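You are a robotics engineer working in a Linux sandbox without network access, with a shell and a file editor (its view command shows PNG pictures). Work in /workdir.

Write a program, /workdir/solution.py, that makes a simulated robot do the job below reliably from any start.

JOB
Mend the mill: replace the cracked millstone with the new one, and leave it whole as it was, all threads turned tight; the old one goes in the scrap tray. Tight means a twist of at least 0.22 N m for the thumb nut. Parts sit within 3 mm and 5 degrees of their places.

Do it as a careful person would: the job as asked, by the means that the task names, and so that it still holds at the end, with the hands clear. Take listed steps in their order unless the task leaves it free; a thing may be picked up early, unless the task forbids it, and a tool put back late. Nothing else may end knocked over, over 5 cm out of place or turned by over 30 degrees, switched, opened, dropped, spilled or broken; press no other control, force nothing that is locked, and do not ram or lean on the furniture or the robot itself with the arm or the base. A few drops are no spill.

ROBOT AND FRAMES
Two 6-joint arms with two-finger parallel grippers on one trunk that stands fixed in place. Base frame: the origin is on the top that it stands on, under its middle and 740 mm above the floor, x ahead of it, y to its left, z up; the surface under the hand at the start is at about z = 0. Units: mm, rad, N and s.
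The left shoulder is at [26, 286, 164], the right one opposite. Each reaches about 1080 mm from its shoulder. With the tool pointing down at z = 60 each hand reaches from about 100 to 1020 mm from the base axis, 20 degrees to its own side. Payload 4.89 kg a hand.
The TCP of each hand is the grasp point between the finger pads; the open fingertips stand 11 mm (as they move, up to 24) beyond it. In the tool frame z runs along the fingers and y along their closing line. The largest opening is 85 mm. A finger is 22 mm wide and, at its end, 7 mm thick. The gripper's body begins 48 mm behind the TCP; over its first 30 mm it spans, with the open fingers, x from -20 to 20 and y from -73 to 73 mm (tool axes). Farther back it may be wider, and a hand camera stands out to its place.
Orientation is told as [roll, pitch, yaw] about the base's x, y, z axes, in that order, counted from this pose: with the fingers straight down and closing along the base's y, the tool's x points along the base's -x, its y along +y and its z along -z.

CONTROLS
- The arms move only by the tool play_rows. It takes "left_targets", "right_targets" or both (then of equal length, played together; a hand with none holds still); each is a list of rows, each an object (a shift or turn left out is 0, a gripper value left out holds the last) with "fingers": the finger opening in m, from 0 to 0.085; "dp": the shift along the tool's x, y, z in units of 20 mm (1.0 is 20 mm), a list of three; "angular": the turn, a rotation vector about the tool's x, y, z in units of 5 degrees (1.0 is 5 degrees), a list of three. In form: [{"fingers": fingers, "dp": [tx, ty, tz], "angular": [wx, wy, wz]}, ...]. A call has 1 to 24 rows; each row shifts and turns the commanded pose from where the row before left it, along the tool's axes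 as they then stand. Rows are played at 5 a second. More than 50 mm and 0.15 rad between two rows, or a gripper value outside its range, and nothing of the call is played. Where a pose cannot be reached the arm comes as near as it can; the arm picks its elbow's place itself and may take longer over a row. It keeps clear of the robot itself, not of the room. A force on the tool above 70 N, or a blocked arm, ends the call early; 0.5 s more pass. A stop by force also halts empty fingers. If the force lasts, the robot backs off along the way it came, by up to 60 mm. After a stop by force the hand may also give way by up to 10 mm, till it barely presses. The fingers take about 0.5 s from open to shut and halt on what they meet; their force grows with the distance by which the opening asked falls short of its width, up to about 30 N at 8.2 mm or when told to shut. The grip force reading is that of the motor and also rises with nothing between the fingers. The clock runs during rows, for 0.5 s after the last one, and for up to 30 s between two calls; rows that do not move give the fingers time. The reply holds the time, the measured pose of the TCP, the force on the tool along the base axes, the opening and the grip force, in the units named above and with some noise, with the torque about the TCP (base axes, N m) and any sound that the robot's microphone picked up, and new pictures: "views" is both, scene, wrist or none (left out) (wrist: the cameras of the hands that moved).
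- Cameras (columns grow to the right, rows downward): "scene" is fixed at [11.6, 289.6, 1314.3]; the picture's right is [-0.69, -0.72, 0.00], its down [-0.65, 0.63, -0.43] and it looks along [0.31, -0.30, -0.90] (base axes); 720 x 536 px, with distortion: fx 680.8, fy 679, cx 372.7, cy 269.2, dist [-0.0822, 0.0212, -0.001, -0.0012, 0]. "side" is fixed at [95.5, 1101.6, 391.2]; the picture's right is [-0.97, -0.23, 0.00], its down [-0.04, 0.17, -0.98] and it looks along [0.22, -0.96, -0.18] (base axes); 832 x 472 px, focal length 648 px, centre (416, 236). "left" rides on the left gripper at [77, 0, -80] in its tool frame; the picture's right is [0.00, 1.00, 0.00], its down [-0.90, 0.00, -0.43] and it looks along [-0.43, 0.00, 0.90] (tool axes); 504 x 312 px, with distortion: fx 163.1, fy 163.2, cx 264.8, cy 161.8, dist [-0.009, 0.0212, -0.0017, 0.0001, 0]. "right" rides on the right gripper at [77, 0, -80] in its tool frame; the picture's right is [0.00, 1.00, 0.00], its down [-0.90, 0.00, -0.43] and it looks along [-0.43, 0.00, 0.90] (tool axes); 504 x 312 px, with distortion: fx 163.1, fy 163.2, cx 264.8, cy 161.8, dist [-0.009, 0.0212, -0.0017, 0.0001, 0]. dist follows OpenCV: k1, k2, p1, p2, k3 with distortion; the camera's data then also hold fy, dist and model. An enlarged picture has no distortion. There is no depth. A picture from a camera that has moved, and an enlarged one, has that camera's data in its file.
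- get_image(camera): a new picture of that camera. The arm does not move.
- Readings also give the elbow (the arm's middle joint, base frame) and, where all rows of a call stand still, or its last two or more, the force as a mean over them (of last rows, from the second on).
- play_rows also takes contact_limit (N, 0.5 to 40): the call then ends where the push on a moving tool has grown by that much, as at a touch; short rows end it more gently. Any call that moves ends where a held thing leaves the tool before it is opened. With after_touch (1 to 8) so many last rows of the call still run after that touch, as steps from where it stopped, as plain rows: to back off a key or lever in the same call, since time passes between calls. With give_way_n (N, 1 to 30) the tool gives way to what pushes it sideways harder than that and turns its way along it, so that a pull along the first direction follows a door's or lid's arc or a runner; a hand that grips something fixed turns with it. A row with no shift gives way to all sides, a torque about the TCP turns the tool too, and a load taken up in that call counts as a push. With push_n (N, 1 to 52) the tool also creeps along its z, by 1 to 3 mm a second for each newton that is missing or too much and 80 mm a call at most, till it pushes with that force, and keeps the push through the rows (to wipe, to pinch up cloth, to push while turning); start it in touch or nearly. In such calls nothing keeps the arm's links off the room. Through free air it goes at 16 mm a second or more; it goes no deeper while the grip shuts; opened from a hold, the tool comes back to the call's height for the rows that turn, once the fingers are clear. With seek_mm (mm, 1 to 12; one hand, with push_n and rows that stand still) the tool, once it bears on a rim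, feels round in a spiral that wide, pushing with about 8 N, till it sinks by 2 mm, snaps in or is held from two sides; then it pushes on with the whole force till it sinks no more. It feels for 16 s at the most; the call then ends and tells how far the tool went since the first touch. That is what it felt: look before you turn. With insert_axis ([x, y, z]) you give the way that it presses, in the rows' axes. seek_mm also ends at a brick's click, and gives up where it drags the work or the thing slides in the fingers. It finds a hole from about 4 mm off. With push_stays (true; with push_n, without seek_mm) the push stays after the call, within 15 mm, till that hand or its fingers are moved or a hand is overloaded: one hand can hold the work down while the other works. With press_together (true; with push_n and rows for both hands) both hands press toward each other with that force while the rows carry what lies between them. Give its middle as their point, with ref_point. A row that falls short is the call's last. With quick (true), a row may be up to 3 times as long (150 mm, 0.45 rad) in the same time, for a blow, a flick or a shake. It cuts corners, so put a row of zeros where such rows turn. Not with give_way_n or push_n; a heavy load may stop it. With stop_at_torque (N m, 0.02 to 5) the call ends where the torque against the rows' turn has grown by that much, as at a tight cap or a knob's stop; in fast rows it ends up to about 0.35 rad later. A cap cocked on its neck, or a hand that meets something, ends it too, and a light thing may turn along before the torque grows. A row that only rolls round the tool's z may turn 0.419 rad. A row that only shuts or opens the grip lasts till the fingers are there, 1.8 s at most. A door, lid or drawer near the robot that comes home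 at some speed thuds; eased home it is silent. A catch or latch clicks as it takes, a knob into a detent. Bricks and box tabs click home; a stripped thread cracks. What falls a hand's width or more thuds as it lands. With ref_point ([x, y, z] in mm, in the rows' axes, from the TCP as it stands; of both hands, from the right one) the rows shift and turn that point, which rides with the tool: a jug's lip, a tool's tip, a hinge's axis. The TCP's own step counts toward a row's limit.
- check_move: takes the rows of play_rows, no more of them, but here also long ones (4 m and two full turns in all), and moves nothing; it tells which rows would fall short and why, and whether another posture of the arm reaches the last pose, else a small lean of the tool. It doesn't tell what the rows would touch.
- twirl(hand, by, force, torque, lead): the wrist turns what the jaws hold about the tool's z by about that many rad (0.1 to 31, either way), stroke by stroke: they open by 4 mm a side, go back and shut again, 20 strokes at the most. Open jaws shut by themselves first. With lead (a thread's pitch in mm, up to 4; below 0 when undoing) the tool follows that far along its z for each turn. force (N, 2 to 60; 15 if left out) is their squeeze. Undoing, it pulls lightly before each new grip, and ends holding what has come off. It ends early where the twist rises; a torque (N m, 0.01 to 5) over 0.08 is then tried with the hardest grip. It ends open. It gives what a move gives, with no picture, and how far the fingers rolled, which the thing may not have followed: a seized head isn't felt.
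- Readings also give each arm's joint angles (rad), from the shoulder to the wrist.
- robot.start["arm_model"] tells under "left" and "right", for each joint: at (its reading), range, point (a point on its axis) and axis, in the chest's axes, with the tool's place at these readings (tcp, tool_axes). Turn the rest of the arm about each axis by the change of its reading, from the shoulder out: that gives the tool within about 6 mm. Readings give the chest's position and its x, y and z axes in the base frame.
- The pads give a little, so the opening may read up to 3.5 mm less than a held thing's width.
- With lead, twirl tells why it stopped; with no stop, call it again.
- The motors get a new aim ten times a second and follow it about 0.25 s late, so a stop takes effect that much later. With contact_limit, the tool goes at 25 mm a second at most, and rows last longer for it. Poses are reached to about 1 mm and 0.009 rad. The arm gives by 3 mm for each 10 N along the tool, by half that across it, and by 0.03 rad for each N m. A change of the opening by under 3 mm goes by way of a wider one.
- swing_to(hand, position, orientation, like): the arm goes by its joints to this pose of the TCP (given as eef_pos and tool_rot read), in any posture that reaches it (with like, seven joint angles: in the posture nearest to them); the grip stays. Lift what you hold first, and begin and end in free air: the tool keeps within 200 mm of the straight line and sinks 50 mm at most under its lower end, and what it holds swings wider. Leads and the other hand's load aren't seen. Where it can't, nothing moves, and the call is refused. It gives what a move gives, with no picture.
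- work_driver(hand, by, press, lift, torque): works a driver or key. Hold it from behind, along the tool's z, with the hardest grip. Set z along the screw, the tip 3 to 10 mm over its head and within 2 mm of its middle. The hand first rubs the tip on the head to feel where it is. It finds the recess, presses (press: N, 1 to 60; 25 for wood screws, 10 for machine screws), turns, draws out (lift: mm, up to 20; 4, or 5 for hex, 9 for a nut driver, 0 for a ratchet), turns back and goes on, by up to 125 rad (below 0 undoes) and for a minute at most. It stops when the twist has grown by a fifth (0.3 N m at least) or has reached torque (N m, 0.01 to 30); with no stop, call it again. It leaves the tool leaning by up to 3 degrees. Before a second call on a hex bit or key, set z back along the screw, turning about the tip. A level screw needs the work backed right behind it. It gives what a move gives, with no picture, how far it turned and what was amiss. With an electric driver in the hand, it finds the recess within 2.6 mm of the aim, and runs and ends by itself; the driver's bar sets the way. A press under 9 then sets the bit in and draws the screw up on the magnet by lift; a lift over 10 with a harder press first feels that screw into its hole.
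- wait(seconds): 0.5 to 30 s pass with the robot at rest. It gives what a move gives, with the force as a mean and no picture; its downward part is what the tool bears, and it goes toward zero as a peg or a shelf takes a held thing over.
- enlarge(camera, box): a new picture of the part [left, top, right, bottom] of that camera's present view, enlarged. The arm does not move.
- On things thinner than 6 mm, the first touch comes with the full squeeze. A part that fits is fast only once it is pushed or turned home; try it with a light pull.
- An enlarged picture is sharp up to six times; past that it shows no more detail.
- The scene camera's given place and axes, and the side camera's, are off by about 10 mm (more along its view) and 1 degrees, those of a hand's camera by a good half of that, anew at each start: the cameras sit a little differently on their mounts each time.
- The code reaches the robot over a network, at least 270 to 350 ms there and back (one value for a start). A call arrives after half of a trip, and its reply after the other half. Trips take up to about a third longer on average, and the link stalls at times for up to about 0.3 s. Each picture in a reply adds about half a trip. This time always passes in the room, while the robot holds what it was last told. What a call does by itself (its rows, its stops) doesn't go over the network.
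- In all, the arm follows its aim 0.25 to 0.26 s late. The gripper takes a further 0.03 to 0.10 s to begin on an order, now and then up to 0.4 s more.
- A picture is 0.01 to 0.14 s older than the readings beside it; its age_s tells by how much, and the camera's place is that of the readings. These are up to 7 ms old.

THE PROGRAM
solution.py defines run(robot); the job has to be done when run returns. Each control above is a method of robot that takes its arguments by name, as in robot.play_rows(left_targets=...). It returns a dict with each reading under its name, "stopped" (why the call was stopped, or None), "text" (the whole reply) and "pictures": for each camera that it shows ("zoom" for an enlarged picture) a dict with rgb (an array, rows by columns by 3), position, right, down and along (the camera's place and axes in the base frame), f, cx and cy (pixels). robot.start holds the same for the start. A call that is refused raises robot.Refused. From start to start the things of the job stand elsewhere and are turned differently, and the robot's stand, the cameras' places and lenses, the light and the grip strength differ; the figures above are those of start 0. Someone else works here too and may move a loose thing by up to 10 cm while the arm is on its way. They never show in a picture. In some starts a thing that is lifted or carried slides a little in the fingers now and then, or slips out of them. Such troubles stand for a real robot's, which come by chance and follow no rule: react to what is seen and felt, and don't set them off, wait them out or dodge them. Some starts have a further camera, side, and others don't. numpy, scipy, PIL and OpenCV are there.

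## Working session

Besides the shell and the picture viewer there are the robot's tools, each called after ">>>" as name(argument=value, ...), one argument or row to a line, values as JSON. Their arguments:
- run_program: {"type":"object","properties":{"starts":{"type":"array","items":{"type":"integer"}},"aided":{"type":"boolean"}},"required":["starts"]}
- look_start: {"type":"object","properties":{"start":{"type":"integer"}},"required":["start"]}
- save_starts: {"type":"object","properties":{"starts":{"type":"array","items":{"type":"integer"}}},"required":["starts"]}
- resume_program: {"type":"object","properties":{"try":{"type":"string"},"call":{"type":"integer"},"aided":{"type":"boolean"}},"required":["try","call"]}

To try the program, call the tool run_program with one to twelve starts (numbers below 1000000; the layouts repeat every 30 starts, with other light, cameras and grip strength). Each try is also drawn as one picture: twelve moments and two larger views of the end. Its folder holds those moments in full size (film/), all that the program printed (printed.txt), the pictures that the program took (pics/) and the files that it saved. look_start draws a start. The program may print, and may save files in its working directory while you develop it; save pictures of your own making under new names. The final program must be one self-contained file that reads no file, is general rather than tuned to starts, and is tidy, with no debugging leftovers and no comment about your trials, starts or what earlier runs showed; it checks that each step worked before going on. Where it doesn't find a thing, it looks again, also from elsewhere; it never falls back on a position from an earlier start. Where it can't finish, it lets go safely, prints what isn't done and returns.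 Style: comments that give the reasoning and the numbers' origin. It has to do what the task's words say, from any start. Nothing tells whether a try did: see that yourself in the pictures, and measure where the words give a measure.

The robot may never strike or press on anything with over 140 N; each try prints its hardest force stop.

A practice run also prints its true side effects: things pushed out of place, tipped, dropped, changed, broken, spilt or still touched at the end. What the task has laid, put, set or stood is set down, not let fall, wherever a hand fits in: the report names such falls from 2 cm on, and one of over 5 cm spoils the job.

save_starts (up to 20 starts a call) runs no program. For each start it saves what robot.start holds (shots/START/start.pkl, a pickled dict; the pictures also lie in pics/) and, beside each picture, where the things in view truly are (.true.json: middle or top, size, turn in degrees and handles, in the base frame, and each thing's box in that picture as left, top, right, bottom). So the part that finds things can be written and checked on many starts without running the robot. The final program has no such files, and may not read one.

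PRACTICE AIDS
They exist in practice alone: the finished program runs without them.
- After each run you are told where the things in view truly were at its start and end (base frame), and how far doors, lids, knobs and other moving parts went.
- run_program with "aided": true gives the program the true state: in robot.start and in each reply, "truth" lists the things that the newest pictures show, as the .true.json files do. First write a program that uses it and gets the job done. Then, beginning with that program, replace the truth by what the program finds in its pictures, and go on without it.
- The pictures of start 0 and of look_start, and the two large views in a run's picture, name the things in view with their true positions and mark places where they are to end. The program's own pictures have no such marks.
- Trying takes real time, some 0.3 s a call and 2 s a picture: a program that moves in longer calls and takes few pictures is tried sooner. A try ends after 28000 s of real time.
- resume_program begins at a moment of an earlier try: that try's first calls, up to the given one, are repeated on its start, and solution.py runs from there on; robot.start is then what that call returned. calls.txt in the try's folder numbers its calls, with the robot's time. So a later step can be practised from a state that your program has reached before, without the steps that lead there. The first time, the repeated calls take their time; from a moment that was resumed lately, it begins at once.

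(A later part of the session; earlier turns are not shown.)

```bash
cd /workdir && cat p3.py
```

```text
# ---------------------------------------------------------------- the job

# Heights of the undersides in the whole mill, measured over the table.
SEAT = {OLD_STONE: 46, NEW_STONE: 46, CRANK: 84, NUT: 96}
SAG = motion([0, 0, 2.5, 0, 0.14, 0])  # without the nut the crank hangs by 8 degrees
HANDLE = np.array([80.0, 0, 58])       # the top of the crank's handle
SPINDLE_TIP = 112
THREAD_TOP = 104                       # where the loose nut rests on the thread
LEAD = 1.25 / (2 * np.pi)              # the thread's rise per rad: 8 mm in six turns and a half
TRAY_FLOOR = 4
WRIST_END = 2.8                        # the joint's stop is at 3.05 rad
STROKE = 2 * WRIST_END
TIGHT = 0.28                           # the 0.22 N m asked for, plus twice the reading's noise

LOW = 68       # a carried part's underside clears the tallest loose thing, the crank, by 10 mm
TRAVEL = 190   # TCP height at which the empty hand clears the mill and the other kit
HOVER = 105    # TCP height over a part's underside for a close look
# Poses for a wide look, high over the leaflets (265 mm). The first two show the whole table.
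LOOKOUTS = [hand_at((230, -150, 400), 0), hand_at((230, 100, 400), 0), hand_at((200, 0, 380), QUARTER),
            hand_at((380, -300, 400), -0.8), hand_at((380, 200, 400), 0.8)]
TABLE = (np.arange(0, 560, 5.0), np.arange(-600, 440, 5.0))


def table_grey(views):
    """The commonest colour in front of the robot is the table's."""
    cells = grid(np.arange(60, 400, 5.0), np.arange(-300, 300, 5.0))
    rgb = np.vstack([view.colours(cells[view.sees(cells)]) * view.eye.grey for view in views]) + 1
    hue = rgb / rgb.sum(1, keepdims=True)
    alike = np.ones(len(rgb), bool)
    for _ in range(3):
        distance = np.linalg.norm(hue - np.median(hue[alike], 0), axis=1)
        alike = distance < np.median(distance)
    return np.median(rgb[alike], 0)


class Job:
    def __init__(self, robot):
        self.robot = robot
        self.hand = Hand(robot, "right")
        self.eye = Eye(robot.start["pictures"]["right"], self.hand.pose)
        self.seen = {}       # the last known pose of each part
        self.fallen = set()  # parts that have slipped, and may lie anyhow
        self.survey = []     # the latest wide views
        self.blocked = []    # places where the table turned out not to be free
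        self.mill = None     # on the spindle's axis at table height, x along the crank
        self.grip = None     # the held part's pose in the tool frame
        self.nut_bias = 0.0  # by how much the camera reads the nut too high
        self.tries = 0       # setbacks in the present step

    def seat(self, part):
        return raised(self.mill, SEAT[part])

    def on_spindle(self, frame):
        return apart(frame, self.mill) < 6

    # ------------------------------------------------------------ looking

    def view(self, points):
        tool = self.hand.pose
        box = self.eye.box(tool, points) or [0, 0, *map(int, self.eye.size)]
        picture = self.robot.enlarge(camera="right", box=box)["pictures"]["zoom"]
        return View(picture, self.eye, tool, self.hand.gap, self.hand.held)

    def look_at(self, frame, radius, height):
        return self.view(np.vstack([frame[:3, 3] + circle(radius, z)[:, :3] for z in (0, height)]))

    def look_closely(self, part, frame):
        return self.look_at(frame, 65 if part is CRANK else part.radius + 18, part.face[0, 2])

    def look_out(self, lookouts):
        self.survey = []
        for lookout in lookouts:
            if self.go_to([lookout]) is not None:
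                self.survey.append(self.view(grid(*(axis[::8] for axis in TABLE))))

    def sightings(self, part, z=0):
        """Likely poses of the part: first by the latest wide views, then by fresh ones."""
        for lookouts in (None, LOOKOUTS[:2], LOOKOUTS[2:]):
            if lookouts:
                self.look_out(lookouts)
            for likeness, spot in spots_like(self.survey, part, grid(*TABLE, z), 3):
                if likeness > 0.3:
                    yield pose(spot)

    def guesses(self, part):
        """Where to look for the part: where it was, then round about that, then anywhere."""
        last = self.seen[part]
        if part not in self.fallen:
            yield last
        # Someone may have moved it by 100 mm, and what falls may roll. Two views tell its height.
        views = []
        for side in (-70, 70):
            position = (min(max(last[0, 3], 220), 400), last[1, 3] + side, 260)
            if self.go_to([hand_at(position, yaw) for yaw in (0, 0.8, -0.8)]) is not None:
                views.append(self.look_at(pose((*last[:2, 3], 0)), 170 + part.radius / 2, 100))
        if views:
            heights = np.arange(0, 115, 8) if part in self.fallen and len(views) > 1 else [0]
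            places = np.vstack([near(pose((*last[:2, 3], z)), 150, 5) for z in heights])
            for likeness, spot in spots_like(views, part, places, 2):
                if likeness > 0.25:
                    yield pose(spot)
        yield from self.sightings(part)

    def hover(self, part, frame, turn=0.0):
        """Bring the camera close over the part, with the fingers clear of the mill."""
        frame = pose(frame[:3, 3], yaw_of(frame))
        tools = self.tools_over(part, frame, 0) + self.tools_over(NUT, pose(frame[:3, 3]), 0)
        height = max(frame[2, 3] + HOVER, self.skyline(frame[:3, 3], 75) + 25)
        if self.hand.held:
            height = max(height, LOW + self.hand.held.grasp)
        tools = [raised(tool, height - frame[2, 3]) @ pose(yaw=turn) for tool in tools]
        return self.go_to(tools) is not None

    def examine(self, part, guess):
        """The part's exact pose near the guess, or None. It counts once two looks agree on it."""
        for _ in range(5):
            if not self.hover(part, guess):
                return None
            view = self.look_closely(part, guess)
            frame, likeness, found = pinpoint(view, part, guess, 24)
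            if likeness < 0.35:
                return None
            if apart(frame, guess) > 4:
                guess = frame
            elif found > 0.6 and part not in self.fallen:
                return frame
            elif part is TRAY or not (self.hover(part, guess, QUARTER) or self.hover(part, guess, -QUARTER)):
                return None
            else:
                frame, found = leaning([view, self.look_closely(part, guess)], part, guess)
                return frame if found > 0.5 else None
        return None

    def locate(self, part):
        for guess in self.guesses(part):
            frame = self.examine(part, guess)
            if frame is not None:
                self.seen[part] = frame
                return frame
        raise Stuck(f"the {part.name} is nowhere to be seen")

    def check_grip(self):
        """See how the held part sits between the fingers; it may have slid."""
        part = self.hand.held
        view = self.look_at(self.hand.pose @ self.grip, min(part.radius, 46) + 16, part.face[0, 2])
        view.load = None
        grip, found = in_hand(view, part, self.grip)
        if found > 0.55:
            self.grip = grip

    def nut_height(self, expected):
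        """The height of the nut on the spindle, seen slantwise from between the open fingers."""
        guess = raised(self.mill, expected)
        view = self.look_at(guess, 26, NUT.height)
        frame = best_of(view, NUT.outline, [raised(guess, z) for z in np.arange(-9, 9, 0.4)], 0.5)
        frame, found = fit([view], NUT.outline, frame, (0.02, 0.02, 3, 0.001, 0.001, 0.001), (1.0, 0.7))
        if found < 0.4:
            self.fallen.add(NUT)
            raise Setback("the thumb nut is not square on the spindle")
        self.seen[NUT] = raised(self.mill, frame[2, 3] - self.nut_bias)
        return self.seen[NUT][2, 3]

    # ------------------------------------------------------------ carrying

    def skyline(self, position, radius):
        """The height of the tallest thing on the mill within this distance of the position."""
        if self.mill is None:
            return 0
        tall = [(raised(self.mill, SPINDLE_TIP)[:3, 3], 55)]
        if self.hand.held is not CRANK:
            tall.append((place(self.seen[CRANK], HANDLE) + 6 * UP, 16))
        for part in (NUT, OLD_STONE, NEW_STONE):
            if part in self.seen and part is not self.hand.held:
                tall.append((self.seen[part][:3, 3] + part.height * UP, part.radius))
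        return max([top[2] for top, size in tall if np.linalg.norm((top - position)[:2]) < size + radius] + [0])

    def way_to(self, goal):
        """Up, across and down. A load stays as low as it safely can, in case it slips."""
        hand, start = self.hand, self.hand.aim
        if apart(start, goal) < 30 and abs(wrap(yaw_of(goal) - yaw_of(start))) < 0.3:
            return hand.path(start, goal, 30, 0.14)
        across = [start] + hand.path(start, goal, 22 if hand.held else 45, 0.14)
        needs = []
        for tool in across:
            if hand.held:
                load = tool @ self.grip
                floor = max(LOW, self.skyline(load[:3, 3], max(hand.held.radius, 40) + 12) + 10)
                needs.append(floor + tool[2, 3] - load[2, 3] + hand.held.radius * np.sin(tilt_of(load)))
            else:
                needs.append(max(TRAVEL, self.skyline(tool[:3, 3], 100) + 35))
        for k, tool in enumerate(across):  # climb to each need at a slope of 1.5
            need = max(need - 1.5 * apart(tool, other) for need, other in zip(needs, across))
            across[k] = raised(tool, max(0, need - tool[2, 3]))
        way = []
        for a, b in zip([start] + across, across + [goal]):
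            if np.abs(a - b).max() > 1e-3:
                way += hand.path(a, b, 45 if apart(a, b) > 1 or not hand.held else 25, 0.145)
        return way

    def go_to(self, tools, then=0):
        """Go to the first of these tool poses that is in reach, with room to go `then` farther
        along the fingers. Returns that pose, or None."""
        hand = self.hand
        for tool in tools:
            way = self.way_to(tool)
            if hand.reaches(*way[3::4], tool, tool @ pose(then * UP)):
                hand.follow(way, None if hand.held else 85)
                return tool
        return None

    def tools_over(self, part, frame, height):
        """The tool poses over the part that suit its shape. Those with the camera toward the robot
        come first: that keeps the camera away from the leaflet behind the mill."""
        turns = np.arange(0, 2 * np.pi - 0.01, part.period or QUARTER / 2)
        turns = sorted(turns, key=lambda turn: abs(wrap(yaw_of(frame) + turn)))
        return [frame @ hand_at(height * UP, turn) for turn in turns]

    def close_in(self, part, grasp):
        """Slide the open fingers down beside the part from where they are."""
        hand = self.hand
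        distance = np.linalg.norm(hand.aim[:3, 3] - grasp[:3, 3])
        hand.follow([hand.aim], part.opening)
        hand.feel(distance - 22, along=grasp[:3, 2]) or hand.settle(grasp @ pose(-22 * UP))
        hand.feel(22, along=grasp[:3, 2])
        if np.linalg.norm(hand.pose[:3, 3] - grasp[:3, 3]) > 4:
            raise Setback(f"the fingers met something over the {part.name}")

    def pick(self, part, frame):
        hand = self.hand
        run_in = max(HOVER - part.grasp, self.skyline(frame[:3, 3], 45) + 25 - frame[2, 3] - part.grasp)
        tools = self.tools_over(part, frame, part.grasp + run_in)
        first = self.tries % len(tools)  # after a setback, from another side
        above = self.go_to(tools[first:] + tools[:first], then=run_in)
        if above is None:
            raise Stuck(f"the {part.name} is out of reach")
        self.close_in(part, above @ pose(run_in * UP))
        self.take(part)
        self.lift()

    def take(self, part):
        self.hand.grip(part)
        self.grip = np.linalg.inv(hand_at(part.grasp * UP, 0))

    def lift(self):
        """Off the spindle warily, since a part that leans may bind on it."""
        hand, load = self.hand, self.hand.pose @ self.grip
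        if apart(load, self.mill) < 35 and load[2, 3] < SPINDLE_TIP:
            if hand.feel(SPINDLE_TIP + 8 - load[2, 3], limit=hand.held.weight + 12):
                raise Setback(f"the {hand.held.name} binds on the spindle")

    def fetch(self, part):
        if not self.hand.held:
            self.pick(part, self.locate(part))

    def tool_for(self, frame):
        return frame @ np.linalg.inv(self.grip)

    def bring(self, frame, then):
        """Carry the held part to this pose, or one that is the same to its shape; returns that pose."""
        part = self.hand.held
        options = [self.tool_for(tool @ FINGERS_DOWN) for tool in self.tools_over(part, frame, 0)]
        reached = self.go_to(options, then)
        if reached is None:
            raise Setback(f"the place for the {part.name} is out of reach")
        return reached @ self.grip

    def height_over(self, frame):
        return (self.hand.pose @ self.grip)[2, 3] - frame[2, 3]

    def let_go(self, frame):
        part = self.hand.held
        self.seen[part] = frame
        self.fallen.discard(part)
        self.hand.open(part.opening)

    def set_down(self, frame):
        """Lower the held part until the surface at this pose bears it, then let go."""
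        hand, part = self.hand, self.hand.held
        above = self.bring(raised(frame, LOW), LOW)
        self.check_grip()
        hand.move(self.tool_for(above))
        if not hand.feel(12 - LOW):
            hand.settle(self.tool_for(raised(above, 9 - LOW)), within=1.5)
            hand.feel(-22, step=1.5, limit=part.weight / 2 + 3)
        if self.height_over(frame) > 8:
            self.blocked.append(frame[:3, 3])
            raise Setback(f"something is in the way of the {part.name}")
        self.let_go(raised(above, -LOW))

    def free_spot(self, part):
        """A clear patch of table near the mill, no farther from the robot than the mill is."""
        cells = grid(*TABLE)
        taken = np.ones(len(cells), bool)
        for view in self.survey:
            # The table is grey and not dark. What any view shows as table is table.
            rgb = view.colours(cells)
            taken &= ~(view.sees(cells) & (np.ptp(rgb, axis=1) < 0.25 * rgb.mean(1)) & (rgb.mean(1) > 0.45))
        taken |= cells[:, 0] > self.mill[0, 3] + 90
        # The mill's pan and the new stone pass for grey, and the hand needs room beside the handle.
        discs = [(self.mill[:3, 3], 105), (place(self.mill, HANDLE), 55)] + [(spot, 40) for spot in self.blocked]
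        for other, frame in self.seen.items():
            if other is CRANK and other is not part:
                discs += [(place(frame, k * HANDLE), 35) for k in (0, 0.5, 1)]
            elif other is not part:
                discs.append((frame[:3, 3], other.radius + 8))
        for middle, radius in discs:
            taken |= np.linalg.norm(cells[:, :2] - middle[:2], axis=1) < radius
        free = np.pad(~taken.reshape(len(TABLE[0]), -1), 2).astype(np.uint8)
        free = cv2.morphologyEx(free, cv2.MORPH_CLOSE, np.ones((3, 3)))  # the cracks between the planks
        clearance = 5 * cv2.distanceTransform(free, cv2.DIST_L2, 5)[2:-2, 2:-2]

        def room(points):
            return map_coordinates(clearance, (points[:, :2] - cells[0, :2]).T / 5, order=1)

        # Half the open hand's width round the gripped end; for the crank also room along its arm.
        needs = [(0, 45), (0.5, 25), (1, 25)] if part is CRANK else [(0, 45)]
        options = []
        for turn in (0, QUARTER, 2 * QUARTER, -QUARTER) if part is CRANK else (0,):
            yaw = yaw_of(self.mill) + turn
            spare = np.min([room(cells + place(pose(yaw=yaw), k * HANDLE)) - need for k, need in needs], axis=0)
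            cost = np.linalg.norm(cells - self.mill[:3, 3], axis=1) - 8 * np.minimum(spare, 15) + 25 * abs(turn)
            cost[spare < -5] = np.inf
            for _ in range(4):
                best = cost.argmin()
                options.append((cost[best], pose(cells[best], yaw)))
                cost[np.linalg.norm(cells - cells[best], axis=1) < 50] = np.inf
        for cost, frame in sorted(options, key=lambda option: option[0]):
            grasp = self.tools_over(part, frame, part.grasp)[0]
            if cost < np.inf and self.hand.reaches(raised(grasp, TRAVEL - part.grasp), grasp):
                return frame
        raise Stuck(f"there is no room on the table for the {part.name}")

    def slide_on(self, seat):
        """Lower the held part over the spindle until it rests at this pose, and let go."""
        hand, part = self.hand, self.hand.held
        drop = SPINDLE_TIP + 10 - seat[2, 3]
        above = self.bring(raised(seat, drop), drop)
        # The chamfers catch about 2 mm, so further tries go round the first at that distance.
        for offset in ((0, 0), (0, 0), (1.8, 0), (-1.8, 0), (0, 1.8), (0, -1.8)):
            self.check_grip()
            hand.settle(self.tool_for(above @ pose((*offset, 0))), within=0.5)
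            for _ in range(4):
                if not hand.feel(-min(self.height_over(seat) + 10, 28), step=2):
                    hand.feel(-(self.height_over(seat) + 10), step=3, limit=6)
                if self.height_over(seat) < 3:
                    return self.let_go(raised(above, -drop))
                # It bears on an edge: press, and give way to the side at the arm's 6.7 N a mm.
                hand.move(raised(hand.aim, -2))
                hand.move(shifted(hand.aim, hand.rest() * (1, 1, 0) / 6.7))
            hand.move(raised(hand.aim, -self.height_over(above)), step=8)
        raise Setback(f"the {part.name} does not go onto the spindle")

    # ------------------------------------------------------------ the thread

    def reach_for_nut(self, height, wrist):
        """Put the open fingers round the nut on the spindle, with the wrist wound to one end."""
        hand = self.hand
        grasp = hand_at((*self.mill[:2, 3], height + NUT.grasp), hand.yaw_for(self.mill[:3, 3], wrist))
        if apart(hand.aim, grasp) < 5 and abs(hand.aim[2, 3] - grasp[2, 3]) < 12:
            hand.open(NUT.opening)
            hand.roll(hand.wrist - wrist, grasp[2, 3] - hand.aim[2, 3])
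            if apart(hand.pose, grasp) > 1.2 or tilt_of(hand.aim @ FINGERS_DOWN) > 0.01:
                hand.settle(grasp)
        else:
            self.go_to([raised(grasp, TRAVEL - grasp[2, 3])])
            self.close_in(NUT, grasp)

    def unscrew(self):
        """Undo the nut stroke by stroke, rising with the thread, until a light pull lifts it."""
        hand, height = self.hand, min(self.seen[NUT][2, 3], THREAD_TOP)
        for _ in range(14):  # the thread takes seven strokes
            self.reach_for_nut(height, WRIST_END)
            if height == SEAT[NUT]:
                self.nut_bias += self.nut_height(height) - height
            self.take(NUT)
            rise = min(LEAD * STROKE, THREAD_TOP + 0.5 - height)
            hand.roll(STROKE, rise)
            height += rise
            self.seen[NUT] = raised(self.mill, height)
            if height > THREAD_TOP - 1:
                before = hand.aim
                if not hand.feel(16, step=1.5, limit=4):
                    return
                hand.move(before)
        raise Stuck("the thumb nut does not come off")

    def run_down(self):
        """Screw the nut down until it bears. The camera tells how many turns are left."""
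        hand, height = self.hand, self.seen[NUT][2, 3]
        for _ in range(14):
            self.reach_for_nut(height, -WRIST_END)
            height = self.nut_height(height)
            self.take(NUT)
            if height > THREAD_TOP - 1:  # some 3 N on it help the thread to start
                hand.move(raised(hand.aim, -1))
            # A stop comes late, so the last 1.5 rad (0.3 mm, the camera's error) go slowly.
            quick = np.clip((height - SEAT[NUT]) / LEAD - 1.5, 0, STROKE)
            borne = quick > 0 and hand.roll(-quick, -quick * LEAD, stop_at_torque=0.2)
            if not borne and quick < STROKE:
                borne = hand.roll(quick - STROKE, (quick - STROKE) * LEAD, rate=0.14, stop_at_torque=0.2)
            if borne and height - STROKE * LEAD < SEAT[NUT] + 0.6:
                return
            height = max(SEAT[NUT], height - STROKE * LEAD)
        raise Setback("the thumb nut does not run down its thread")

    def tighten(self):
        """Past the seat the twist grows by 1.15 N m a rad, and the pads slip near 0.55 N m. A stop
        by torque turns the wrist back a little, so the last move is a plain turn forward."""
        hand = self.hand
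        for _ in range(5):
            if hand.wrist > WRIST_END - 0.8:
                self.reach_for_nut(SEAT[NUT], 0)
                self.take(NUT)
            hand.roll(-0.6, rate=0.07, stop_at_torque=0.4)
            hand.roll(-0.15, rate=0.08)
            twist = hand.read("torque")[2]
            if twist > TIGHT:
                return self.let_go(self.seat(NUT))
        raise Setback(f"the thumb nut takes only {twist:.2f} N m")

    # ------------------------------------------------------------ the steps

    def find_mill(self):
        """Park the left arm, find the nut on the mill and learn from it how the camera sits."""
        left = Hand(self.robot, "left")
        left.move(raised(left.aim, 430 - left.aim[2, 3]))
        for bearing in np.linspace(0.2, 2.2, 5):  # round its own base, until it points away
            direction = np.array([np.cos(bearing), np.sin(bearing)])
            left.move(hand_at((*(left.base + 360 * direction), 430), bearing + 0.3), step=48)
        self.hand.move(raised(self.hand.aim, max(0, 400 - self.hand.aim[2, 3])))
        self.look_out(LOOKOUTS[:2])
        self.eye.grey = table_grey(self.survey)
        if not any(self.calibrate(guess) for guess in self.sightings(NUT, SEAT[NUT])):
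            raise Stuck("the mill is nowhere to be seen")
        for part in (TRAY, NEW_STONE):
            guess = next(self.sightings(part), None)
            if guess is None:
                raise Stuck(f"the {part.name} is nowhere to be seen")
            view = min(self.survey, key=lambda view: apart(view.tool, guess))
            self.seen[part] = pinpoint(view, part, guess, 15)[0]

    def calibrate(self, guess):
        """Look at the seated nut from all round. It stands still, so whatever it seems to move by
        is the camera's mounting error. False if there is no nut at the guess."""
        hand, views, pixels = self.hand, [], []
        # Four turns of the hand show the sideways errors; other heights and offsets the rest.
        for ahead, side, z, yaw in ((0, 0, 250, 0), (0, 60, 230, 0), (0, 0, TRAVEL, -QUARTER),
                                    (60, 0, 230, QUARTER), (0, 0, TRAVEL, QUARTER), (0, 0, TRAVEL, 2.6)):
            goal = pose((*guess[:2, 3], z), yaw) @ hand_at((ahead, side, 0), 0)
            if not hand.reaches(goal):
                continue
            hand.move(goal)
            view = self.look_at(guess, 45, NUT.height)
            frame, likeness, found = pinpoint(view, NUT, guess, 28, (5, 5, 5, 0.02, 0.02, 0.01))
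            if likeness > 0.5 and found > 0.6:
                guess = guess if views else pose((*frame[:2, 3], guess[2, 3]))
                views.append(view)
                pixels.append(view.project(place(frame, NUT.height * UP)))
            elif not views:
                return False
        if len(views) < 4:
            return False

        def residuals(unknown):
            top = np.r_[unknown[6:], SEAT[NUT] + NUT.height]
            misses = [(view.project(top, view.camera @ motion(unknown[:6])) - pixel) * view.grain(pose(top))
                      for view, pixel in zip(views, pixels)]
            # A view is good to 0.15 mm; the mount is stated to be off by some 6 mm and 0.01 rad.
            return np.r_[np.concatenate(misses) / 0.15, unknown[:3] / 6, unknown[3:6] / 0.01]

        answer = least_squares(residuals, np.r_[np.zeros(6), guess[:2, 3]], x_scale="jac")
        if np.std(answer.fun[:-6]) > 3:
            return False
        self.eye.mount = self.eye.mount @ motion(answer.x[:6])
        crank = best_turn(views[0], CRANK, pose((*answer.x[6:], SEAT[CRANK])), 1.0)
        uncovered = HUB[np.abs(HUB[:, :2]).max(1) > NUT.radius]
        crank, _ = fit(views, uncovered, crank, (0.3, 0.3, 0.3, 0.001, 0.001, 0.1))
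        self.mill = pose((*answer.x[6:], 0), yaw_of(crank))
        self.seen.update({part: self.seat(part) for part in (NUT, CRANK, OLD_STONE)})
        return True

    def take_off_nut(self):
        spot = self.free_spot(NUT)
        if not self.hand.held:
            frame = self.locate(NUT) if self.tries else self.seen[NUT]
            if self.on_spindle(frame):
                self.unscrew()
            else:
                self.pick(NUT, frame)
        self.set_down(spot)

    def take_off_crank(self):
        spot = self.free_spot(CRANK)
        if not self.tries:
            self.pick(CRANK, self.seat(CRANK) @ SAG)
        self.fetch(CRANK)
        self.set_down(spot)

    def scrap_old_stone(self):
        self.fetch(OLD_STONE)
        self.set_down(raised(self.locate(TRAY), TRAY_FLOOR))

    def fit_new_stone(self):
        self.fetch(NEW_STONE)
        self.slide_on(self.seat(NEW_STONE))

    def fit_crank(self):
        self.fetch(CRANK)
        self.slide_on(self.seat(CRANK))

    def fit_nut(self):
        if not self.hand.held:
            frame = self.locate(NUT)
            if not self.on_spindle(frame) or tilt_of(frame) > 0.1:
                self.pick(NUT, frame)
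        if self.hand.held:
            self.slide_on(raised(self.mill, THREAD_TOP))
        self.run_down()
        self.tighten()

    def inspect(self):
        if abs(self.nut_height(SEAT[NUT]) - SEAT[NUT]) > 1.2:
            raise Stuck("the thumb nut is not down on the crank")

    def recover(self, setback):
        """Get clear for the next try."""
        hand = self.hand
        if isinstance(setback, Slip):
            self.fallen.add(setback.part)
            self.seen[setback.part] = pose((*hand.pose[:2, 3], 0))
        if not hand.held:
            hand.move(raised(hand.aim, max(0, TRAVEL - hand.aim[2, 3])), step=25)


def run(robot):
    job = Job(robot)
    steps = [("find the mill", job.find_mill),
             ("take off the thumb nut", job.take_off_nut),
             ("take off the crank", job.take_off_crank),
             ("put the cracked millstone in the scrap tray", job.scrap_old_stone),
             ("fit the new millstone", job.fit_new_stone),
             ("fit the crank", job.fit_crank),
             ("screw the thumb nut tight", job.fit_nut),
             ("check the mill", job.inspect)]
    while steps:
        name, step = steps[0]
        try:
            for job.tries in range(6):
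                try:
                    step()
                    break
                except Setback as setback:
                    print(f"Could not {name}: {setback}.")
                    job.recover(setback)
            else:
                raise Stuck("six tries failed")
        except (Stuck, robot.Refused) as reason:
            print(f"Stopped: {reason}. Not done: {', '.join(name for name, _ in steps)}.")
            return
        steps.pop(0)
    job.hand.move(raised(job.hand.aim, 150), step=25)
    print("The mill is mended.")
```

>>> run_program(
  starts=[1,11,17,20,7,2],
  aided=true,
)

```text
start 1: the program ran to its end; ended at 522 s after 279 calls; force stops 0; side effects: none; picture: runs/016_start1/film.png
truly, at the start (base frame, mm): new millstone middle [344.0, 228.0, 25.0], turned 1.0 degrees; mill crank middle [271.0, 4.0, 113.0], turned -90.0 degrees; thumb nut middle [270.0, 40.0, 104.0], turned -90.0 degrees; cracked millstone middle [270.0, 40.0, 71.0], turned -90.0 degrees; scrap tray top [197.0, -182.0, 4.0], turned -91.0 degrees; leaflet middle [514.0, -82.0, 133.0], turned -94.0 degrees; press spindle middle [330.0, 365.0, 56.0], turned -90.0 degrees; scrap tray middle [197.0, -182.0, 13.0], turned -91.0 degrees; spindle holder middle [330.0, 365.0, 18.0], turned -90.0 degrees
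truly, at the end (base frame, mm): new millstone middle [270.0, 39.0, 71.0], turned 0.0 degrees; mill crank middle [270.0, 3.0, 113.0], turned -90.0 degrees; thumb nut middle [271.0, 40.0, 104.0], turned 115.0 degrees; cracked millstone middle [197.0, -182.0, 29.0], turned -91.0 degrees; scrap tray top [197.0, -182.0, 4.0], turned -91.0 degrees; leaflet middle [514.0, -82.0, 133.0], turned -94.0 degrees; scrap tray middle [197.0, -182.0, 13.0], turned -91.0 degrees; press spindle middle [330.0, 365.0, 56.0], turned -90.0 degrees; spindle holder middle [330.0, 365.0, 18.0], turned -90.0 degrees; wing nut middle [236.0, 385.0, 12.0], turned -50.0 degrees
Could not fit the crank: the crank slipped out of the fingers.
Could not fit the crank: the crank slipped out of the fingers.
The mill is mended.

start 11: the program ran to its end; ended at 426 s after 234 calls; force stops 0; side effects: none; picture: runs/016_start11/film.png
truly, at the start (base frame, mm): new millstone middle [47.0, 158.0, 25.0], turned 138.0 degrees; mill crank middle [321.0, 4.0, 113.0], turned -90.0 degrees; thumb nut middle [320.0, 40.0, 104.0], turned -90.0 degrees; cracked millstone middle [320.0, 40.0, 71.0], turned -90.0 degrees; scrap tray top [315.0, -187.0, 4.0], turned -105.0 degrees; press spindle middle [380.0, 365.0, 56.0], turned -90.0 degrees; leaflet middle [573.0, -14.0, 133.0], turned -85.0 degrees; scrap tray middle [315.0, -187.0, 13.0], turned -105.0 degrees; spindle holder middle [380.0, 365.0, 18.0], turned -90.0 degrees
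truly, at the end (base frame, mm): new millstone middle [320.0, 40.0, 71.0], turned 90.0 degrees; mill crank middle [320.0, 4.0, 113.0], turned -91.0 degrees; thumb nut middle [321.0, 40.0, 104.0], turned 125.0 degrees; cracked millstone middle [316.0, -186.0, 29.0], turned -104.0 degrees; scrap tray top [315.0, -187.0, 4.0], turned -105.0 degrees; leaflet middle [573.0, -14.0, 133.0], turned -85.0 degrees; scrap tray middle [315.0, -187.0, 13.0], turned -105.0 degrees; press spindle middle [380.0, 365.0, 56.0], turned -90.0 degrees; spindle holder middle [380.0, 365.0, 18.0], turned -90.0 degrees; wing nut middle [286.0, 385.0, 12.0], turned -50.0 degrees
The mill is mended.

start 17: the program ran to its end; ended at 453 s after 251 calls; force stops 1, the hardest at 70 N; side effects: none; picture: runs/016_start17/film.png
truly, at the start (base frame, mm): new millstone middle [112.0, -130.0, 25.0], turned 58.0 degrees; mill crank middle [371.0, -246.0, 113.0], turned -90.0 degrees; thumb nut middle [371.0, -210.0, 104.0], turned -90.0 degrees; cracked millstone middle [371.0, -210.0, 71.0], turned -90.0 degrees; scrap tray top [327.0, -413.0, 4.0], turned -100.0 degrees; press spindle middle [430.0, 115.0, 56.0], turned -90.0 degrees; leaflet middle [625.0, -176.0, 133.0], turned -96.0 degrees; spindle holder middle [430.0, 115.0, 18.0], turned -90.0 degrees; wing nut middle [335.0, 135.0, 12.0], turned -50.0 degrees; scrap tray middle [327.0, -413.0, 13.0], turned -100.0 degrees; pressing block middle [430.0, 220.0, 18.0], turned -90.0 degrees; wing nut middle [335.0, 220.0, 12.0], turned -90.0 degrees
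truly, at the end (base frame, mm): new millstone middle [371.0, -210.0, 71.0], turned 90.0 degrees; mill crank middle [370.0, -246.0, 113.0], turned -91.0 degrees; thumb nut middle [371.0, -210.0, 104.0], turned 151.0 degrees; cracked millstone middle [327.0, -412.0, 29.0], turned -9.0 degrees; scrap tray top [327.0, -413.0, 4.0], turned -100.0 degrees; leaflet middle [625.0, -176.0, 133.0], turned -96.0 degrees; scrap tray middle [327.0, -413.0, 13.0], turned -100.0 degrees; press spindle middle [430.0, 115.0, 56.0], turned -90.0 degrees; spindle holder middle [430.0, 115.0, 18.0], turned -90.0 degrees; wing nut middle [335.0, 135.0, 12.0], turned -50.0 degrees
Could not put the cracked millstone in the scrap tray: the arm was stopped (stopped in row 1 (right hand): the force on the tool passed its limit at 70 N (the readings are from after the stop); the commanded pose is now the measured one).
The mill is mended.

start 20: the program ran to its end; ended at 505 s after 325 calls; force stops 5, the hardest at 70 N; side effects: none; picture: runs/016_start20/film.png
truly, at the start (base frame, mm): new millstone middle [254.0, 197.0, 25.0], turned 13.0 degrees; mill crank middle [321.0, 4.0, 113.0], turned -90.0 degrees; thumb nut middle [320.0, 40.0, 104.0], turned -90.0 degrees; cracked millstone middle [320.0, 40.0, 71.0], turned -90.0 degrees; scrap tray top [314.0, -169.0, 4.0], turned -78.0 degrees; leaflet middle [572.0, -30.0, 133.0], turned -85.0 degrees; press spindle middle [380.0, 365.0, 56.0], turned -90.0 degrees; spindle holder middle [380.0, 365.0, 18.0], turned -90.0 degrees; scrap tray middle [314.0, -169.0, 13.0], turned -78.0 degrees; pressing block middle [380.0, 470.0, 18.0], turned -90.0 degrees; wing nut middle [286.0, 385.0, 12.0],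 turned -50.0 degrees
truly, at the end (base frame, mm): new millstone middle [303.0, 70.0, 102.0], turned 15.0 degrees; mill crank middle [166.0, -76.0, 29.0], turned -89.0 degrees; thumb nut middle [160.0, 40.0, 8.0], turned 145.0 degrees; cracked millstone middle [316.0, -169.0, 29.0], turned -78.0 degrees; scrap tray top [314.0, -169.0, 4.0], turned -78.0 degrees; leaflet middle [604.0, -23.0, 133.0], turned -90.0 degrees; press spindle middle [380.0, 365.0, 56.0], turned -90.0 degrees; spindle holder middle [380.0, 365.0, 18.0], turned -90.0 degrees; scrap tray middle [314.0, -169.0, 13.0], turned -78.0 degrees; wing nut middle [286.0, 385.0, 12.0], turned -50.0 degrees; pressing block middle [380.0, 470.0, 18.0], turned -90.0 degrees
Could not fit the new millstone: the new millstone slipped out of the fingers.
Could not fit the new millstone: the arm was stopped (stopped in row 10 (right hand): the force on the tool passed its limit at 70 N (the readings are from after the stop); the commanded pose is now the measured one).
Could not fit the new millstone: the arm was stopped (stopped in row 6 (right hand): the force on the tool passed its limit at 70 N (the readings are from after the stop); the commanded pose is now the measured one).
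Could not fit the new millstone: the arm was stopped (stopped in row 16 (right hand): the force on the tool passed its limit at 70 N (the readings are from after the stop); the commanded pose is now the measured one).
Could not fit the new millstone: the arm was stopped (stopped in row 7 (right hand): the force on the tool passed its limit at 70 N (the readings are from after the stop); the commanded pose is now the measured one).
Could not fit the new millstone: the arm was stopped (stopped in row 7 (right hand): the force on the tool passed its limit at 70 N (the readings are from after the stop); the commanded pose is now the measured one).
Stopped: six tries failed. Not done: fit the new millstone, fit the crank, screw the thumb nut tight, check the mill.

start 7: the program ran to its end; ended at 416 s after 227 calls; force stops 0; side effects: none; picture: runs/016_start7/film.png
truly, at the start (base frame, mm): new millstone middle [132.0, 42.0, 25.0], turned -120.0 degrees; mill crank middle [371.0, -46.0, 113.0], turned -90.0 degrees; thumb nut middle [370.0, -10.0, 104.0], turned -90.0 degrees; cracked millstone middle [370.0, -10.0, 71.0], turned -90.0 degrees; scrap tray top [296.0, -242.0, 4.0], turned -111.0 degrees; leaflet middle [606.0, 75.0, 133.0], turned -95.0 degrees; press spindle middle [430.0, 315.0, 56.0], turned -90.0 degrees; spindle holder middle [430.0, 315.0, 18.0], turned -90.0 degrees; scrap tray middle [296.0, -242.0, 13.0], turned -111.0 degrees; wing nut middle [336.0, 335.0, 12.0], turned -50.0 degrees
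truly, at the end (base frame, mm): new millstone middle [371.0, -10.0, 71.0], turned -91.0 degrees; mill crank middle [369.0, -47.0, 113.0], turned -93.0 degrees; thumb nut middle [371.0, -10.0, 104.0], turned 135.0 degrees; cracked millstone middle [298.0, -243.0, 29.0], turned -111.0 degrees; scrap tray top [296.0, -242.0, 4.0], turned -111.0 degrees; leaflet middle [606.0, 75.0, 133.0], turned -95.0 degrees; scrap tray middle [296.0, -242.0, 13.0], turned -111.0 degrees; press spindle middle [430.0, 315.0, 56.0], turned -90.0 degrees; spindle holder middle [430.0, 315.0, 18.0], turned -90.0 degrees; wing nut middle [336.0, 335.0, 12.0], turned -50.0 degrees
The mill is mended.

start 2: the program ran to its end; ended at 421 s after 228 calls; force stops 0; side effects: none; picture: runs/016_start2/film.png
truly, at the start (base frame, mm): new millstone middle [209.0, 157.0, 25.0], turned 115.0 degrees; mill crank middle [371.0, -46.0, 113.0], turned -90.0 degrees; thumb nut middle [371.0, -10.0, 104.0], turned -90.0 degrees; cracked millstone middle [371.0, -10.0, 71.0], turned -90.0 degrees; scrap tray top [358.0, -251.0, 4.0], turned -109.0 degrees; leaflet middle [621.0, 20.0, 133.0], turned -94.0 degrees; press spindle middle [430.0, 315.0, 56.0], turned -90.0 degrees; scrap tray middle [358.0, -251.0, 13.0], turned -109.0 degrees; spindle holder middle [430.0, 315.0, 18.0], turned -90.0 degrees
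truly, at the end (base frame, mm): new millstone middle [371.0, -9.0, 71.0], turned 90.0 degrees; mill crank middle [371.0, -45.0, 113.0], turned -90.0 degrees; thumb nut middle [371.0, -10.0, 104.0], turned 134.0 degrees; cracked millstone middle [360.0, -250.0, 29.0], turned -109.0 degrees; scrap tray top [358.0, -251.0, 4.0], turned -109.0 degrees; leaflet middle [621.0, 20.0, 133.0], turned -94.0 degrees; scrap tray middle [358.0, -251.0, 13.0], turned -109.0 degrees; press spindle middle [430.0, 315.0, 56.0], turned -90.0 degrees; spindle holder middle [430.0, 315.0, 18.0], turned -90.0 degrees; wing nut middle [335.0, 335.0, 12.0], turned -50.0 degrees
The mill is mended.
```

```bash
cd /workdir && grep -n "fit_new_stone" runs/016_start20/log.txt | head -3; awk '/^fit_new_stone/{c++} c>=1' runs/016_start20/log.txt | head -70 | cut -c1-200
```

```text
67: fit_new_stone   [t217 <314.6 -169.4 66.8|-0.1 0.0 12.4> F[ 1.  0. -0.] g39.3]
77:   !! fit_new_stone Slip('the new millstone slipped out of the fingers') t236 <307.9 70.8 187.3|0.5 0.0 3.0> F[ 0. -0.  0.] g0.2
80: fit_new_stone   [t237 <307.9 70.8 189.5|0.5 0.0 3.0> F[ 0. -0.  0.] g0.2]
```

```bash
cd /workdir && awk '/^scrap_old_stone/{c++} c>=1' runs/016_start17/log.txt | head -40 | cut -c1-200; grep -n "force" runs/016_start17/calls.txt | head
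```

```text
(no output)
```

View /workdir/runs/016_start20/film.png

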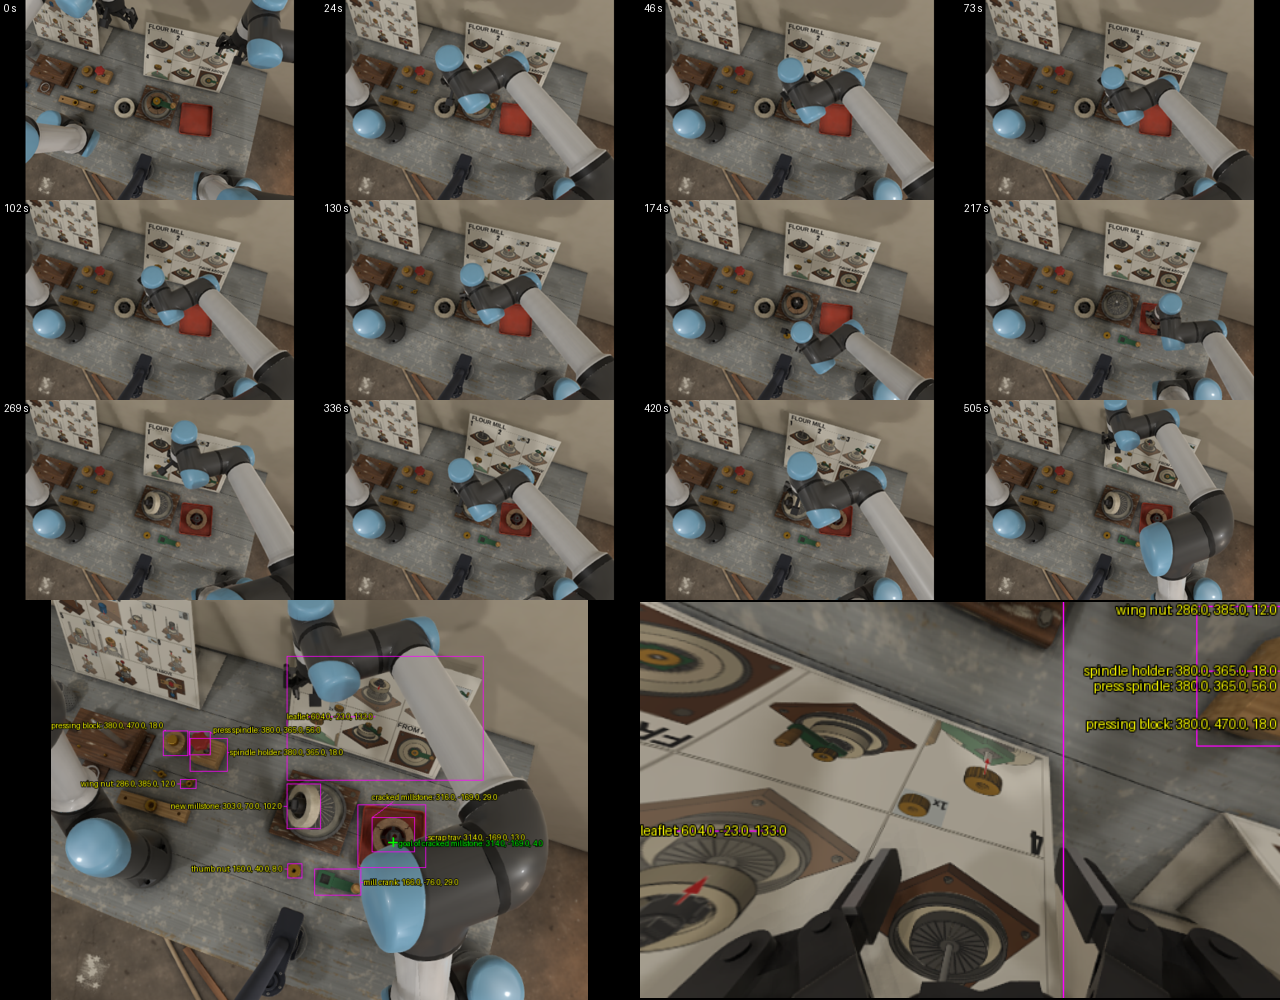

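```bash
cd /workdir && sed -n 67,135p runs/016_start20/log.txt | cut -c1-190
```

```text
 fit_new_stone   [t217 <314.6 -169.4 66.8|-0.1 0.0 12.4> F[ 1.  0. -0.] g39.3]
   locate new  [t217 <314.6 -169.4 66.8|-0.1 0.0 12.4> F[ 1.  0. -0.] g39.3]
     ~truth v14 cracked millstone [316.0, -169.0, 29.0] -78.0 0 [4.0, 54.0]
     pinpoint v14 new <254.9 194.0 0.0|-0.0 -0.0 102.4> 24  -> (<255.1 196.8 -0.0|-0.0 -0.0 -166.1> 1.10 0.96) 
   pick new <255.1 196.8 -0.0|-0.0 -0.0 -166.1>  [t221 <255.1 192.5 105.5|-0.2 0.0 12.8> F[ 0. -0. -0.] g85.0]
     feel 20.50 along=[-0. -0. -1.] -> False t226 <255.6 195.7 84.8|-0.2 0.0 14.1> F[-1.  0. -2.] g40.5
     feel 22 along=[-0. -0. -1.] -> False t231 <255.7 197.5 62.6|0.0 0.0 13.8> F[ 0. -1.  0.] g40.5
     grip new  -> None t233 <255.7 197.5 62.3|0.0 0.0 13.7> F[ 0.  0. -1.] g22.0
   slide_on <320.6 40.0 46.0|0.0 0.0 -89.6>  [t233 <255.7 197.5 62.3|0.0 0.0 13.7> F[ 0.  0. -1.] g22.0]
     !! slide_on Slip('the new millstone slipped out of the fingers') t236 <307.9 70.8 187.3|0.5 0.0 3.0> F[ 0. -0.  0.] g0.2
   !! fit_new_stone Slip('the new millstone slipped out of the fingers') t236 <307.9 70.8 187.3|0.5 0.0 3.0> F[ 0. -0.  0.] g0.2
 PRINT Could not fit the new millstone: the new millstone slipped out of the fingers.
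 recover the new millstone slipped out of the fingers  [t236 <307.9 70.8 187.3|0.5 0.0 3.0> F[ 0. -0.  0.] g0.2]
 fit_new_stone   [t237 <307.9 70.8 189.5|0.5 0.0 3.0> F[ 0. -0.  0.] g0.2]
   locate new  [t237 <307.9 70.8 189.5|0.5 0.0 3.0> F[ 0. -0.  0.] g0.2]
     ~truth v15 new millstone [303.0, 70.0, 102.0] 15.0 53 [38.0, 166.0]
     pinpoint v17 new <307.9 70.8 72.0|0.0 0.0 0.0> 24  -> (<306.4 60.6 72.0|-0.0 -0.0 112.6> 0.67 0.39) 
     pinpoint v18 new <306.4 60.6 72.0|-0.0 -0.0 112.6> 24  -> (<308.5 66.2 72.0|0.0 0.0 -140.9> 0.74 0.17) 
     pinpoint v19 new <308.5 66.2 72.0|0.0 0.0 -140.9> 24  -> (<315.1 69.4 72.0|0.0 -0.0 -21.5> 0.65 0.18) 
     pinpoint v20 new <315.1 69.4 72.0|0.0 -0.0 -21.5> 24  -> (<306.3 58.5 72.0|-0.0 0.0 -169.2> 0.80 0.28) 
     pinpoint v21 new <306.3 58.5 72.0|-0.0 0.0 -169.2> 24  -> (<307.4 63.8 72.0|-0.0 -0.0 -123.2> 0.73 0.33) 
     pinpoint v22 new <427.9 -14.2 112.0|0.0 0.0 0.0> 24  -> (<450.4 -17.9 112.0|0.0 -0.0 141.7> 0.38 0.33) 
     pinpoint v23 new <450.4 -17.9 112.0|0.0 -0.0 141.7> 24  -> (<471.1 -8.4 112.0|0.0 0.0 -51.0> 0.45 0.27) 
     pinpoint v24 new <471.1 -8.4 112.0|0.0 0.0 -51.0> 24  -> (<476.9 -37.0 112.0|-0.0 -0.0 59.0> 0.46 0.24) 
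     pinpoint v25 new <476.9 -37.0 112.0|-0.0 -0.0 59.0> 24  -> (<483.1 -34.4 112.0|0.0 -0.0 171.5> 0.53 0.28) 
     pinpoint v26 new <483.1 -34.4 112.0|0.0 -0.0 171.5> 24  -> (<481.6 -27.5 112.0|0.0 0.0 -81.3> 0.53 0.23) 
     pinpoint v27 new <255.0 195.0 0.0|0.0 0.0 0.0> 24  -> (<232.4 210.6 0.0|0.0 -0.0 161.6> 0.10 0.11) 
     pinpoint v28 new <540.0 95.0 0.0|0.0 0.0 0.0> 24  -> (<559.4 112.7 0.0|-0.0 0.0 119.1> 0.58 0.17) 
     pinpoint v29 new <559.4 112.7 0.0|-0.0 0.0 119.1> 24  -> (<553.9 123.8 -0.0|0.0 -0.0 -70.1> 0.54 0.24) 
     pinpoint v30 new <553.9 123.8 -0.0|0.0 -0.0 -70.1> 24  -> (<571.4 115.2 -0.0|0.0 0.0 -27.6> 0.60 0.19) 
     !! locate Setback('the arm was stopped (stopped in row 10 (right hand): the force on the tool passed its limit at 70 N (the readings are from after the stop); the commanded pose is now 
   !! fit_new_stone Setback('the arm was stopped (stopped in row 10 (right hand): the force on the tool passed its limit at 70 N (the readings are from after the stop); the commanded pose is
 PRINT Could not fit the new millstone: the arm was stopped (stopped in row 10 (right hand): the force on the tool passed its limit at 70 N (the readings are from after the stop); the comman
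 recover the arm was stopped (stopped in row 10 (right hand): the force on the tool passed its limit at 70 N (the readings are from after the stop); the commanded pose is now the measured on
 fit_new_stone   [t299 <567.6 121.4 186.9|1.6 -0.1 -26.7> F[-0.  1. -0.] g85.1]
   locate new  [t299 <567.6 121.4 186.9|1.6 -0.1 -26.7> F[-0.  1. -0.] g85.1]
     pinpoint v33 new <457.9 -14.2 112.0|0.0 0.0 0.0> 24  -> (<480.0 -8.8 112.0|-0.0 0.0 -129.4> 0.37 0.32) 
     pinpoint v34 new <480.0 -8.8 112.0|-0.0 0.0 -129.4> 24  -> (<491.8 -8.9 112.0|0.0 -0.0 -18.1> 0.54 0.31) 
     pinpoint v35 new <491.8 -8.9 112.0|0.0 -0.0 -18.1> 24  -> (<494.1 -19.3 112.0|0.0 -0.0 63.1> 0.58 0.30) 
     pinpoint v36 new <494.1 -19.3 112.0|0.0 -0.0 63.1> 24  -> (<494.8 -17.1 112.0|-0.0 0.0 -117.4> 0.54 0.35) 
     leaning (v36 v37) new <494.1 -19.3 112.0|0.0 -0.0 63.1>  -> (<519.2 -20.8 65.9|33.6 -7.8 98.7> 0.37) 
     pinpoint v38 new <307.9 70.8 72.0|0.0 0.0 0.0> 24  -> (<306.7 60.3 72.0|-0.0 0.0 103.2> 0.67 0.32) 
     pinpoint v39 new <306.7 60.3 72.0|-0.0 0.0 103.2> 24  -> (<305.4 64.9 72.0|-0.0 0.0 -75.8> 0.75 0.28) 
     pinpoint v40 new <305.4 64.9 72.0|-0.0 0.0 -75.8> 24  -> (<307.2 60.8 72.0|-0.0 0.0 17.0> 0.72 0.32) 
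     pinpoint v41 new <307.2 60.8 72.0|-0.0 0.0 17.0> 24  -> (<308.5 64.8 72.0|-0.0 -0.0 136.8> 0.73 0.26) 
     pinpoint v42 new <308.5 64.8 72.0|-0.0 -0.0 136.8> 24  -> (<305.7 59.4 72.0|0.0 0.0 -80.7> 0.83 0.31) 
     pinpoint v43 new <255.0 195.0 0.0|0.0 0.0 0.0> 24  -> (<234.6 204.3 0.0|0.0 -0.0 46.3> 0.10 0.09) 
     pinpoint v44 new <540.0 95.0 0.0|0.0 0.0 0.0> 24  -> (<570.1 121.4 -0.0|0.0 -0.0 103.6> 0.40 0.25) 
     !! locate Setback('the arm was stopped (stopped in row 6 (right hand): the force on the tool passed its limit at 70 N (the readings are from after the stop); the commanded pose is now t
   !! fit_new_stone Setback('the arm was stopped (stopped in row 6 (right hand): the force on the tool passed its limit at 70 N (the readings are from after the stop); the commanded pose is 
 PRINT Could not fit the new millstone: the arm was stopped (stopped in row 6 (right hand): the force on the tool passed its limit at 70 N (the readings are from after the stop); the command
 recover the arm was stopped (stopped in row 6 (right hand): the force on the tool passed its limit at 70 N (the readings are from after the stop); the commanded pose is now the measured one
 fit_new_stone   [t361 <570.0 120.9 188.1|-2.2 0.2 12.5> F[0. 0. 0.] g85.1]
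   locate new  [t361 <570.0 120.9 188.1|-2.2 0.2 12.5> F[0. 0. 0.] g85.1]
     pinpoint v47 new <457.9 -19.2 96.0|0.0 0.0 0.0> 24  -> (<485.3 -26.2 96.0|-0.0 0.0 167.6> 0.19 0.30) 
     pinpoint v48 new <307.9 70.8 72.0|0.0 0.0 0.0> 24  -> (<306.7 60.9 72.0|0.0 -0.0 -161.3> 0.67 0.38) 
     pinpoint v49 new <306.7 60.9 72.0|0.0 -0.0 -161.3> 24  -> (<308.0 61.7 72.0|0.0 0.0 21.2> 0.73 0.32) 
     leaning (v49 v50) new <306.7 60.9 72.0|0.0 -0.0 -161.3>  -> (<313.2 58.0 84.6|5.9 34.6 155.1> 0.40) 
     pinpoint v51 new <255.0 195.0 0.0|0.0 0.0 0.0> 24  -> (<232.8 209.8 -0.0|-0.0 0.0 144.6> 0.11 0.11) 
     pinpoint v52 new <540.0 95.0 0.0|0.0 0.0 0.0> 24  -> (<559.5 103.5 0.0|-0.0 -0.0 144.8> 0.35 0.26) 
     pinpoint v53 new <559.5 103.5 0.0|-0.0 -0.0 144.8> 24  -> (<553.8 89.5 -0.0|-0.0 0.0 -103.0> 0.54 0.22) 
     pinpoint v54 new <553.8 89.5 -0.0|-0.0 0.0 -103.0> 24  -> (<563.7 109.2 -0.0|0.0 0.0 -3.6> 0.62 0.24) 
     pinpoint v55 new <563.7 109.2 -0.0|0.0 0.0 -3.6> 24  -> (<564.8 110.1 0.0|-0.0 -0.0 158.0> 0.59 0.17) 
     !! locate Setback('the arm was stopped (stopped in row 16 (right hand): the force on the tool passed its limit at 70 N (the readings are from after the stop); the commanded pose is now 
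   !! fit_new_stone Setback('the arm was stopped (stopped in row 16 (right hand): the force on the tool passed its limit at 70 N (the readings are from after the stop); the commanded pose is
 PRINT Could not fit the new millstone: the arm was stopped (stopped in row 16 (right hand): the force on the tool passed its limit at 70 N (the readings are from after the stop); the comman
 recover the arm was stopped (stopped in row 16 (right hand): the force on the tool passed its limit at 70 N (the readings are from after the stop); the commanded pose is now the measured on
 fit_new_stone   [t416 <562.6 110.2 190.9|0.6 0.9 -93.2> F[-2.  1.  1.] g85.3]
   locate new  [t416 <562.6 110.2 190.9|0.6 0.9 -93.2> F[-2.  1.  1.] g85.3]
```

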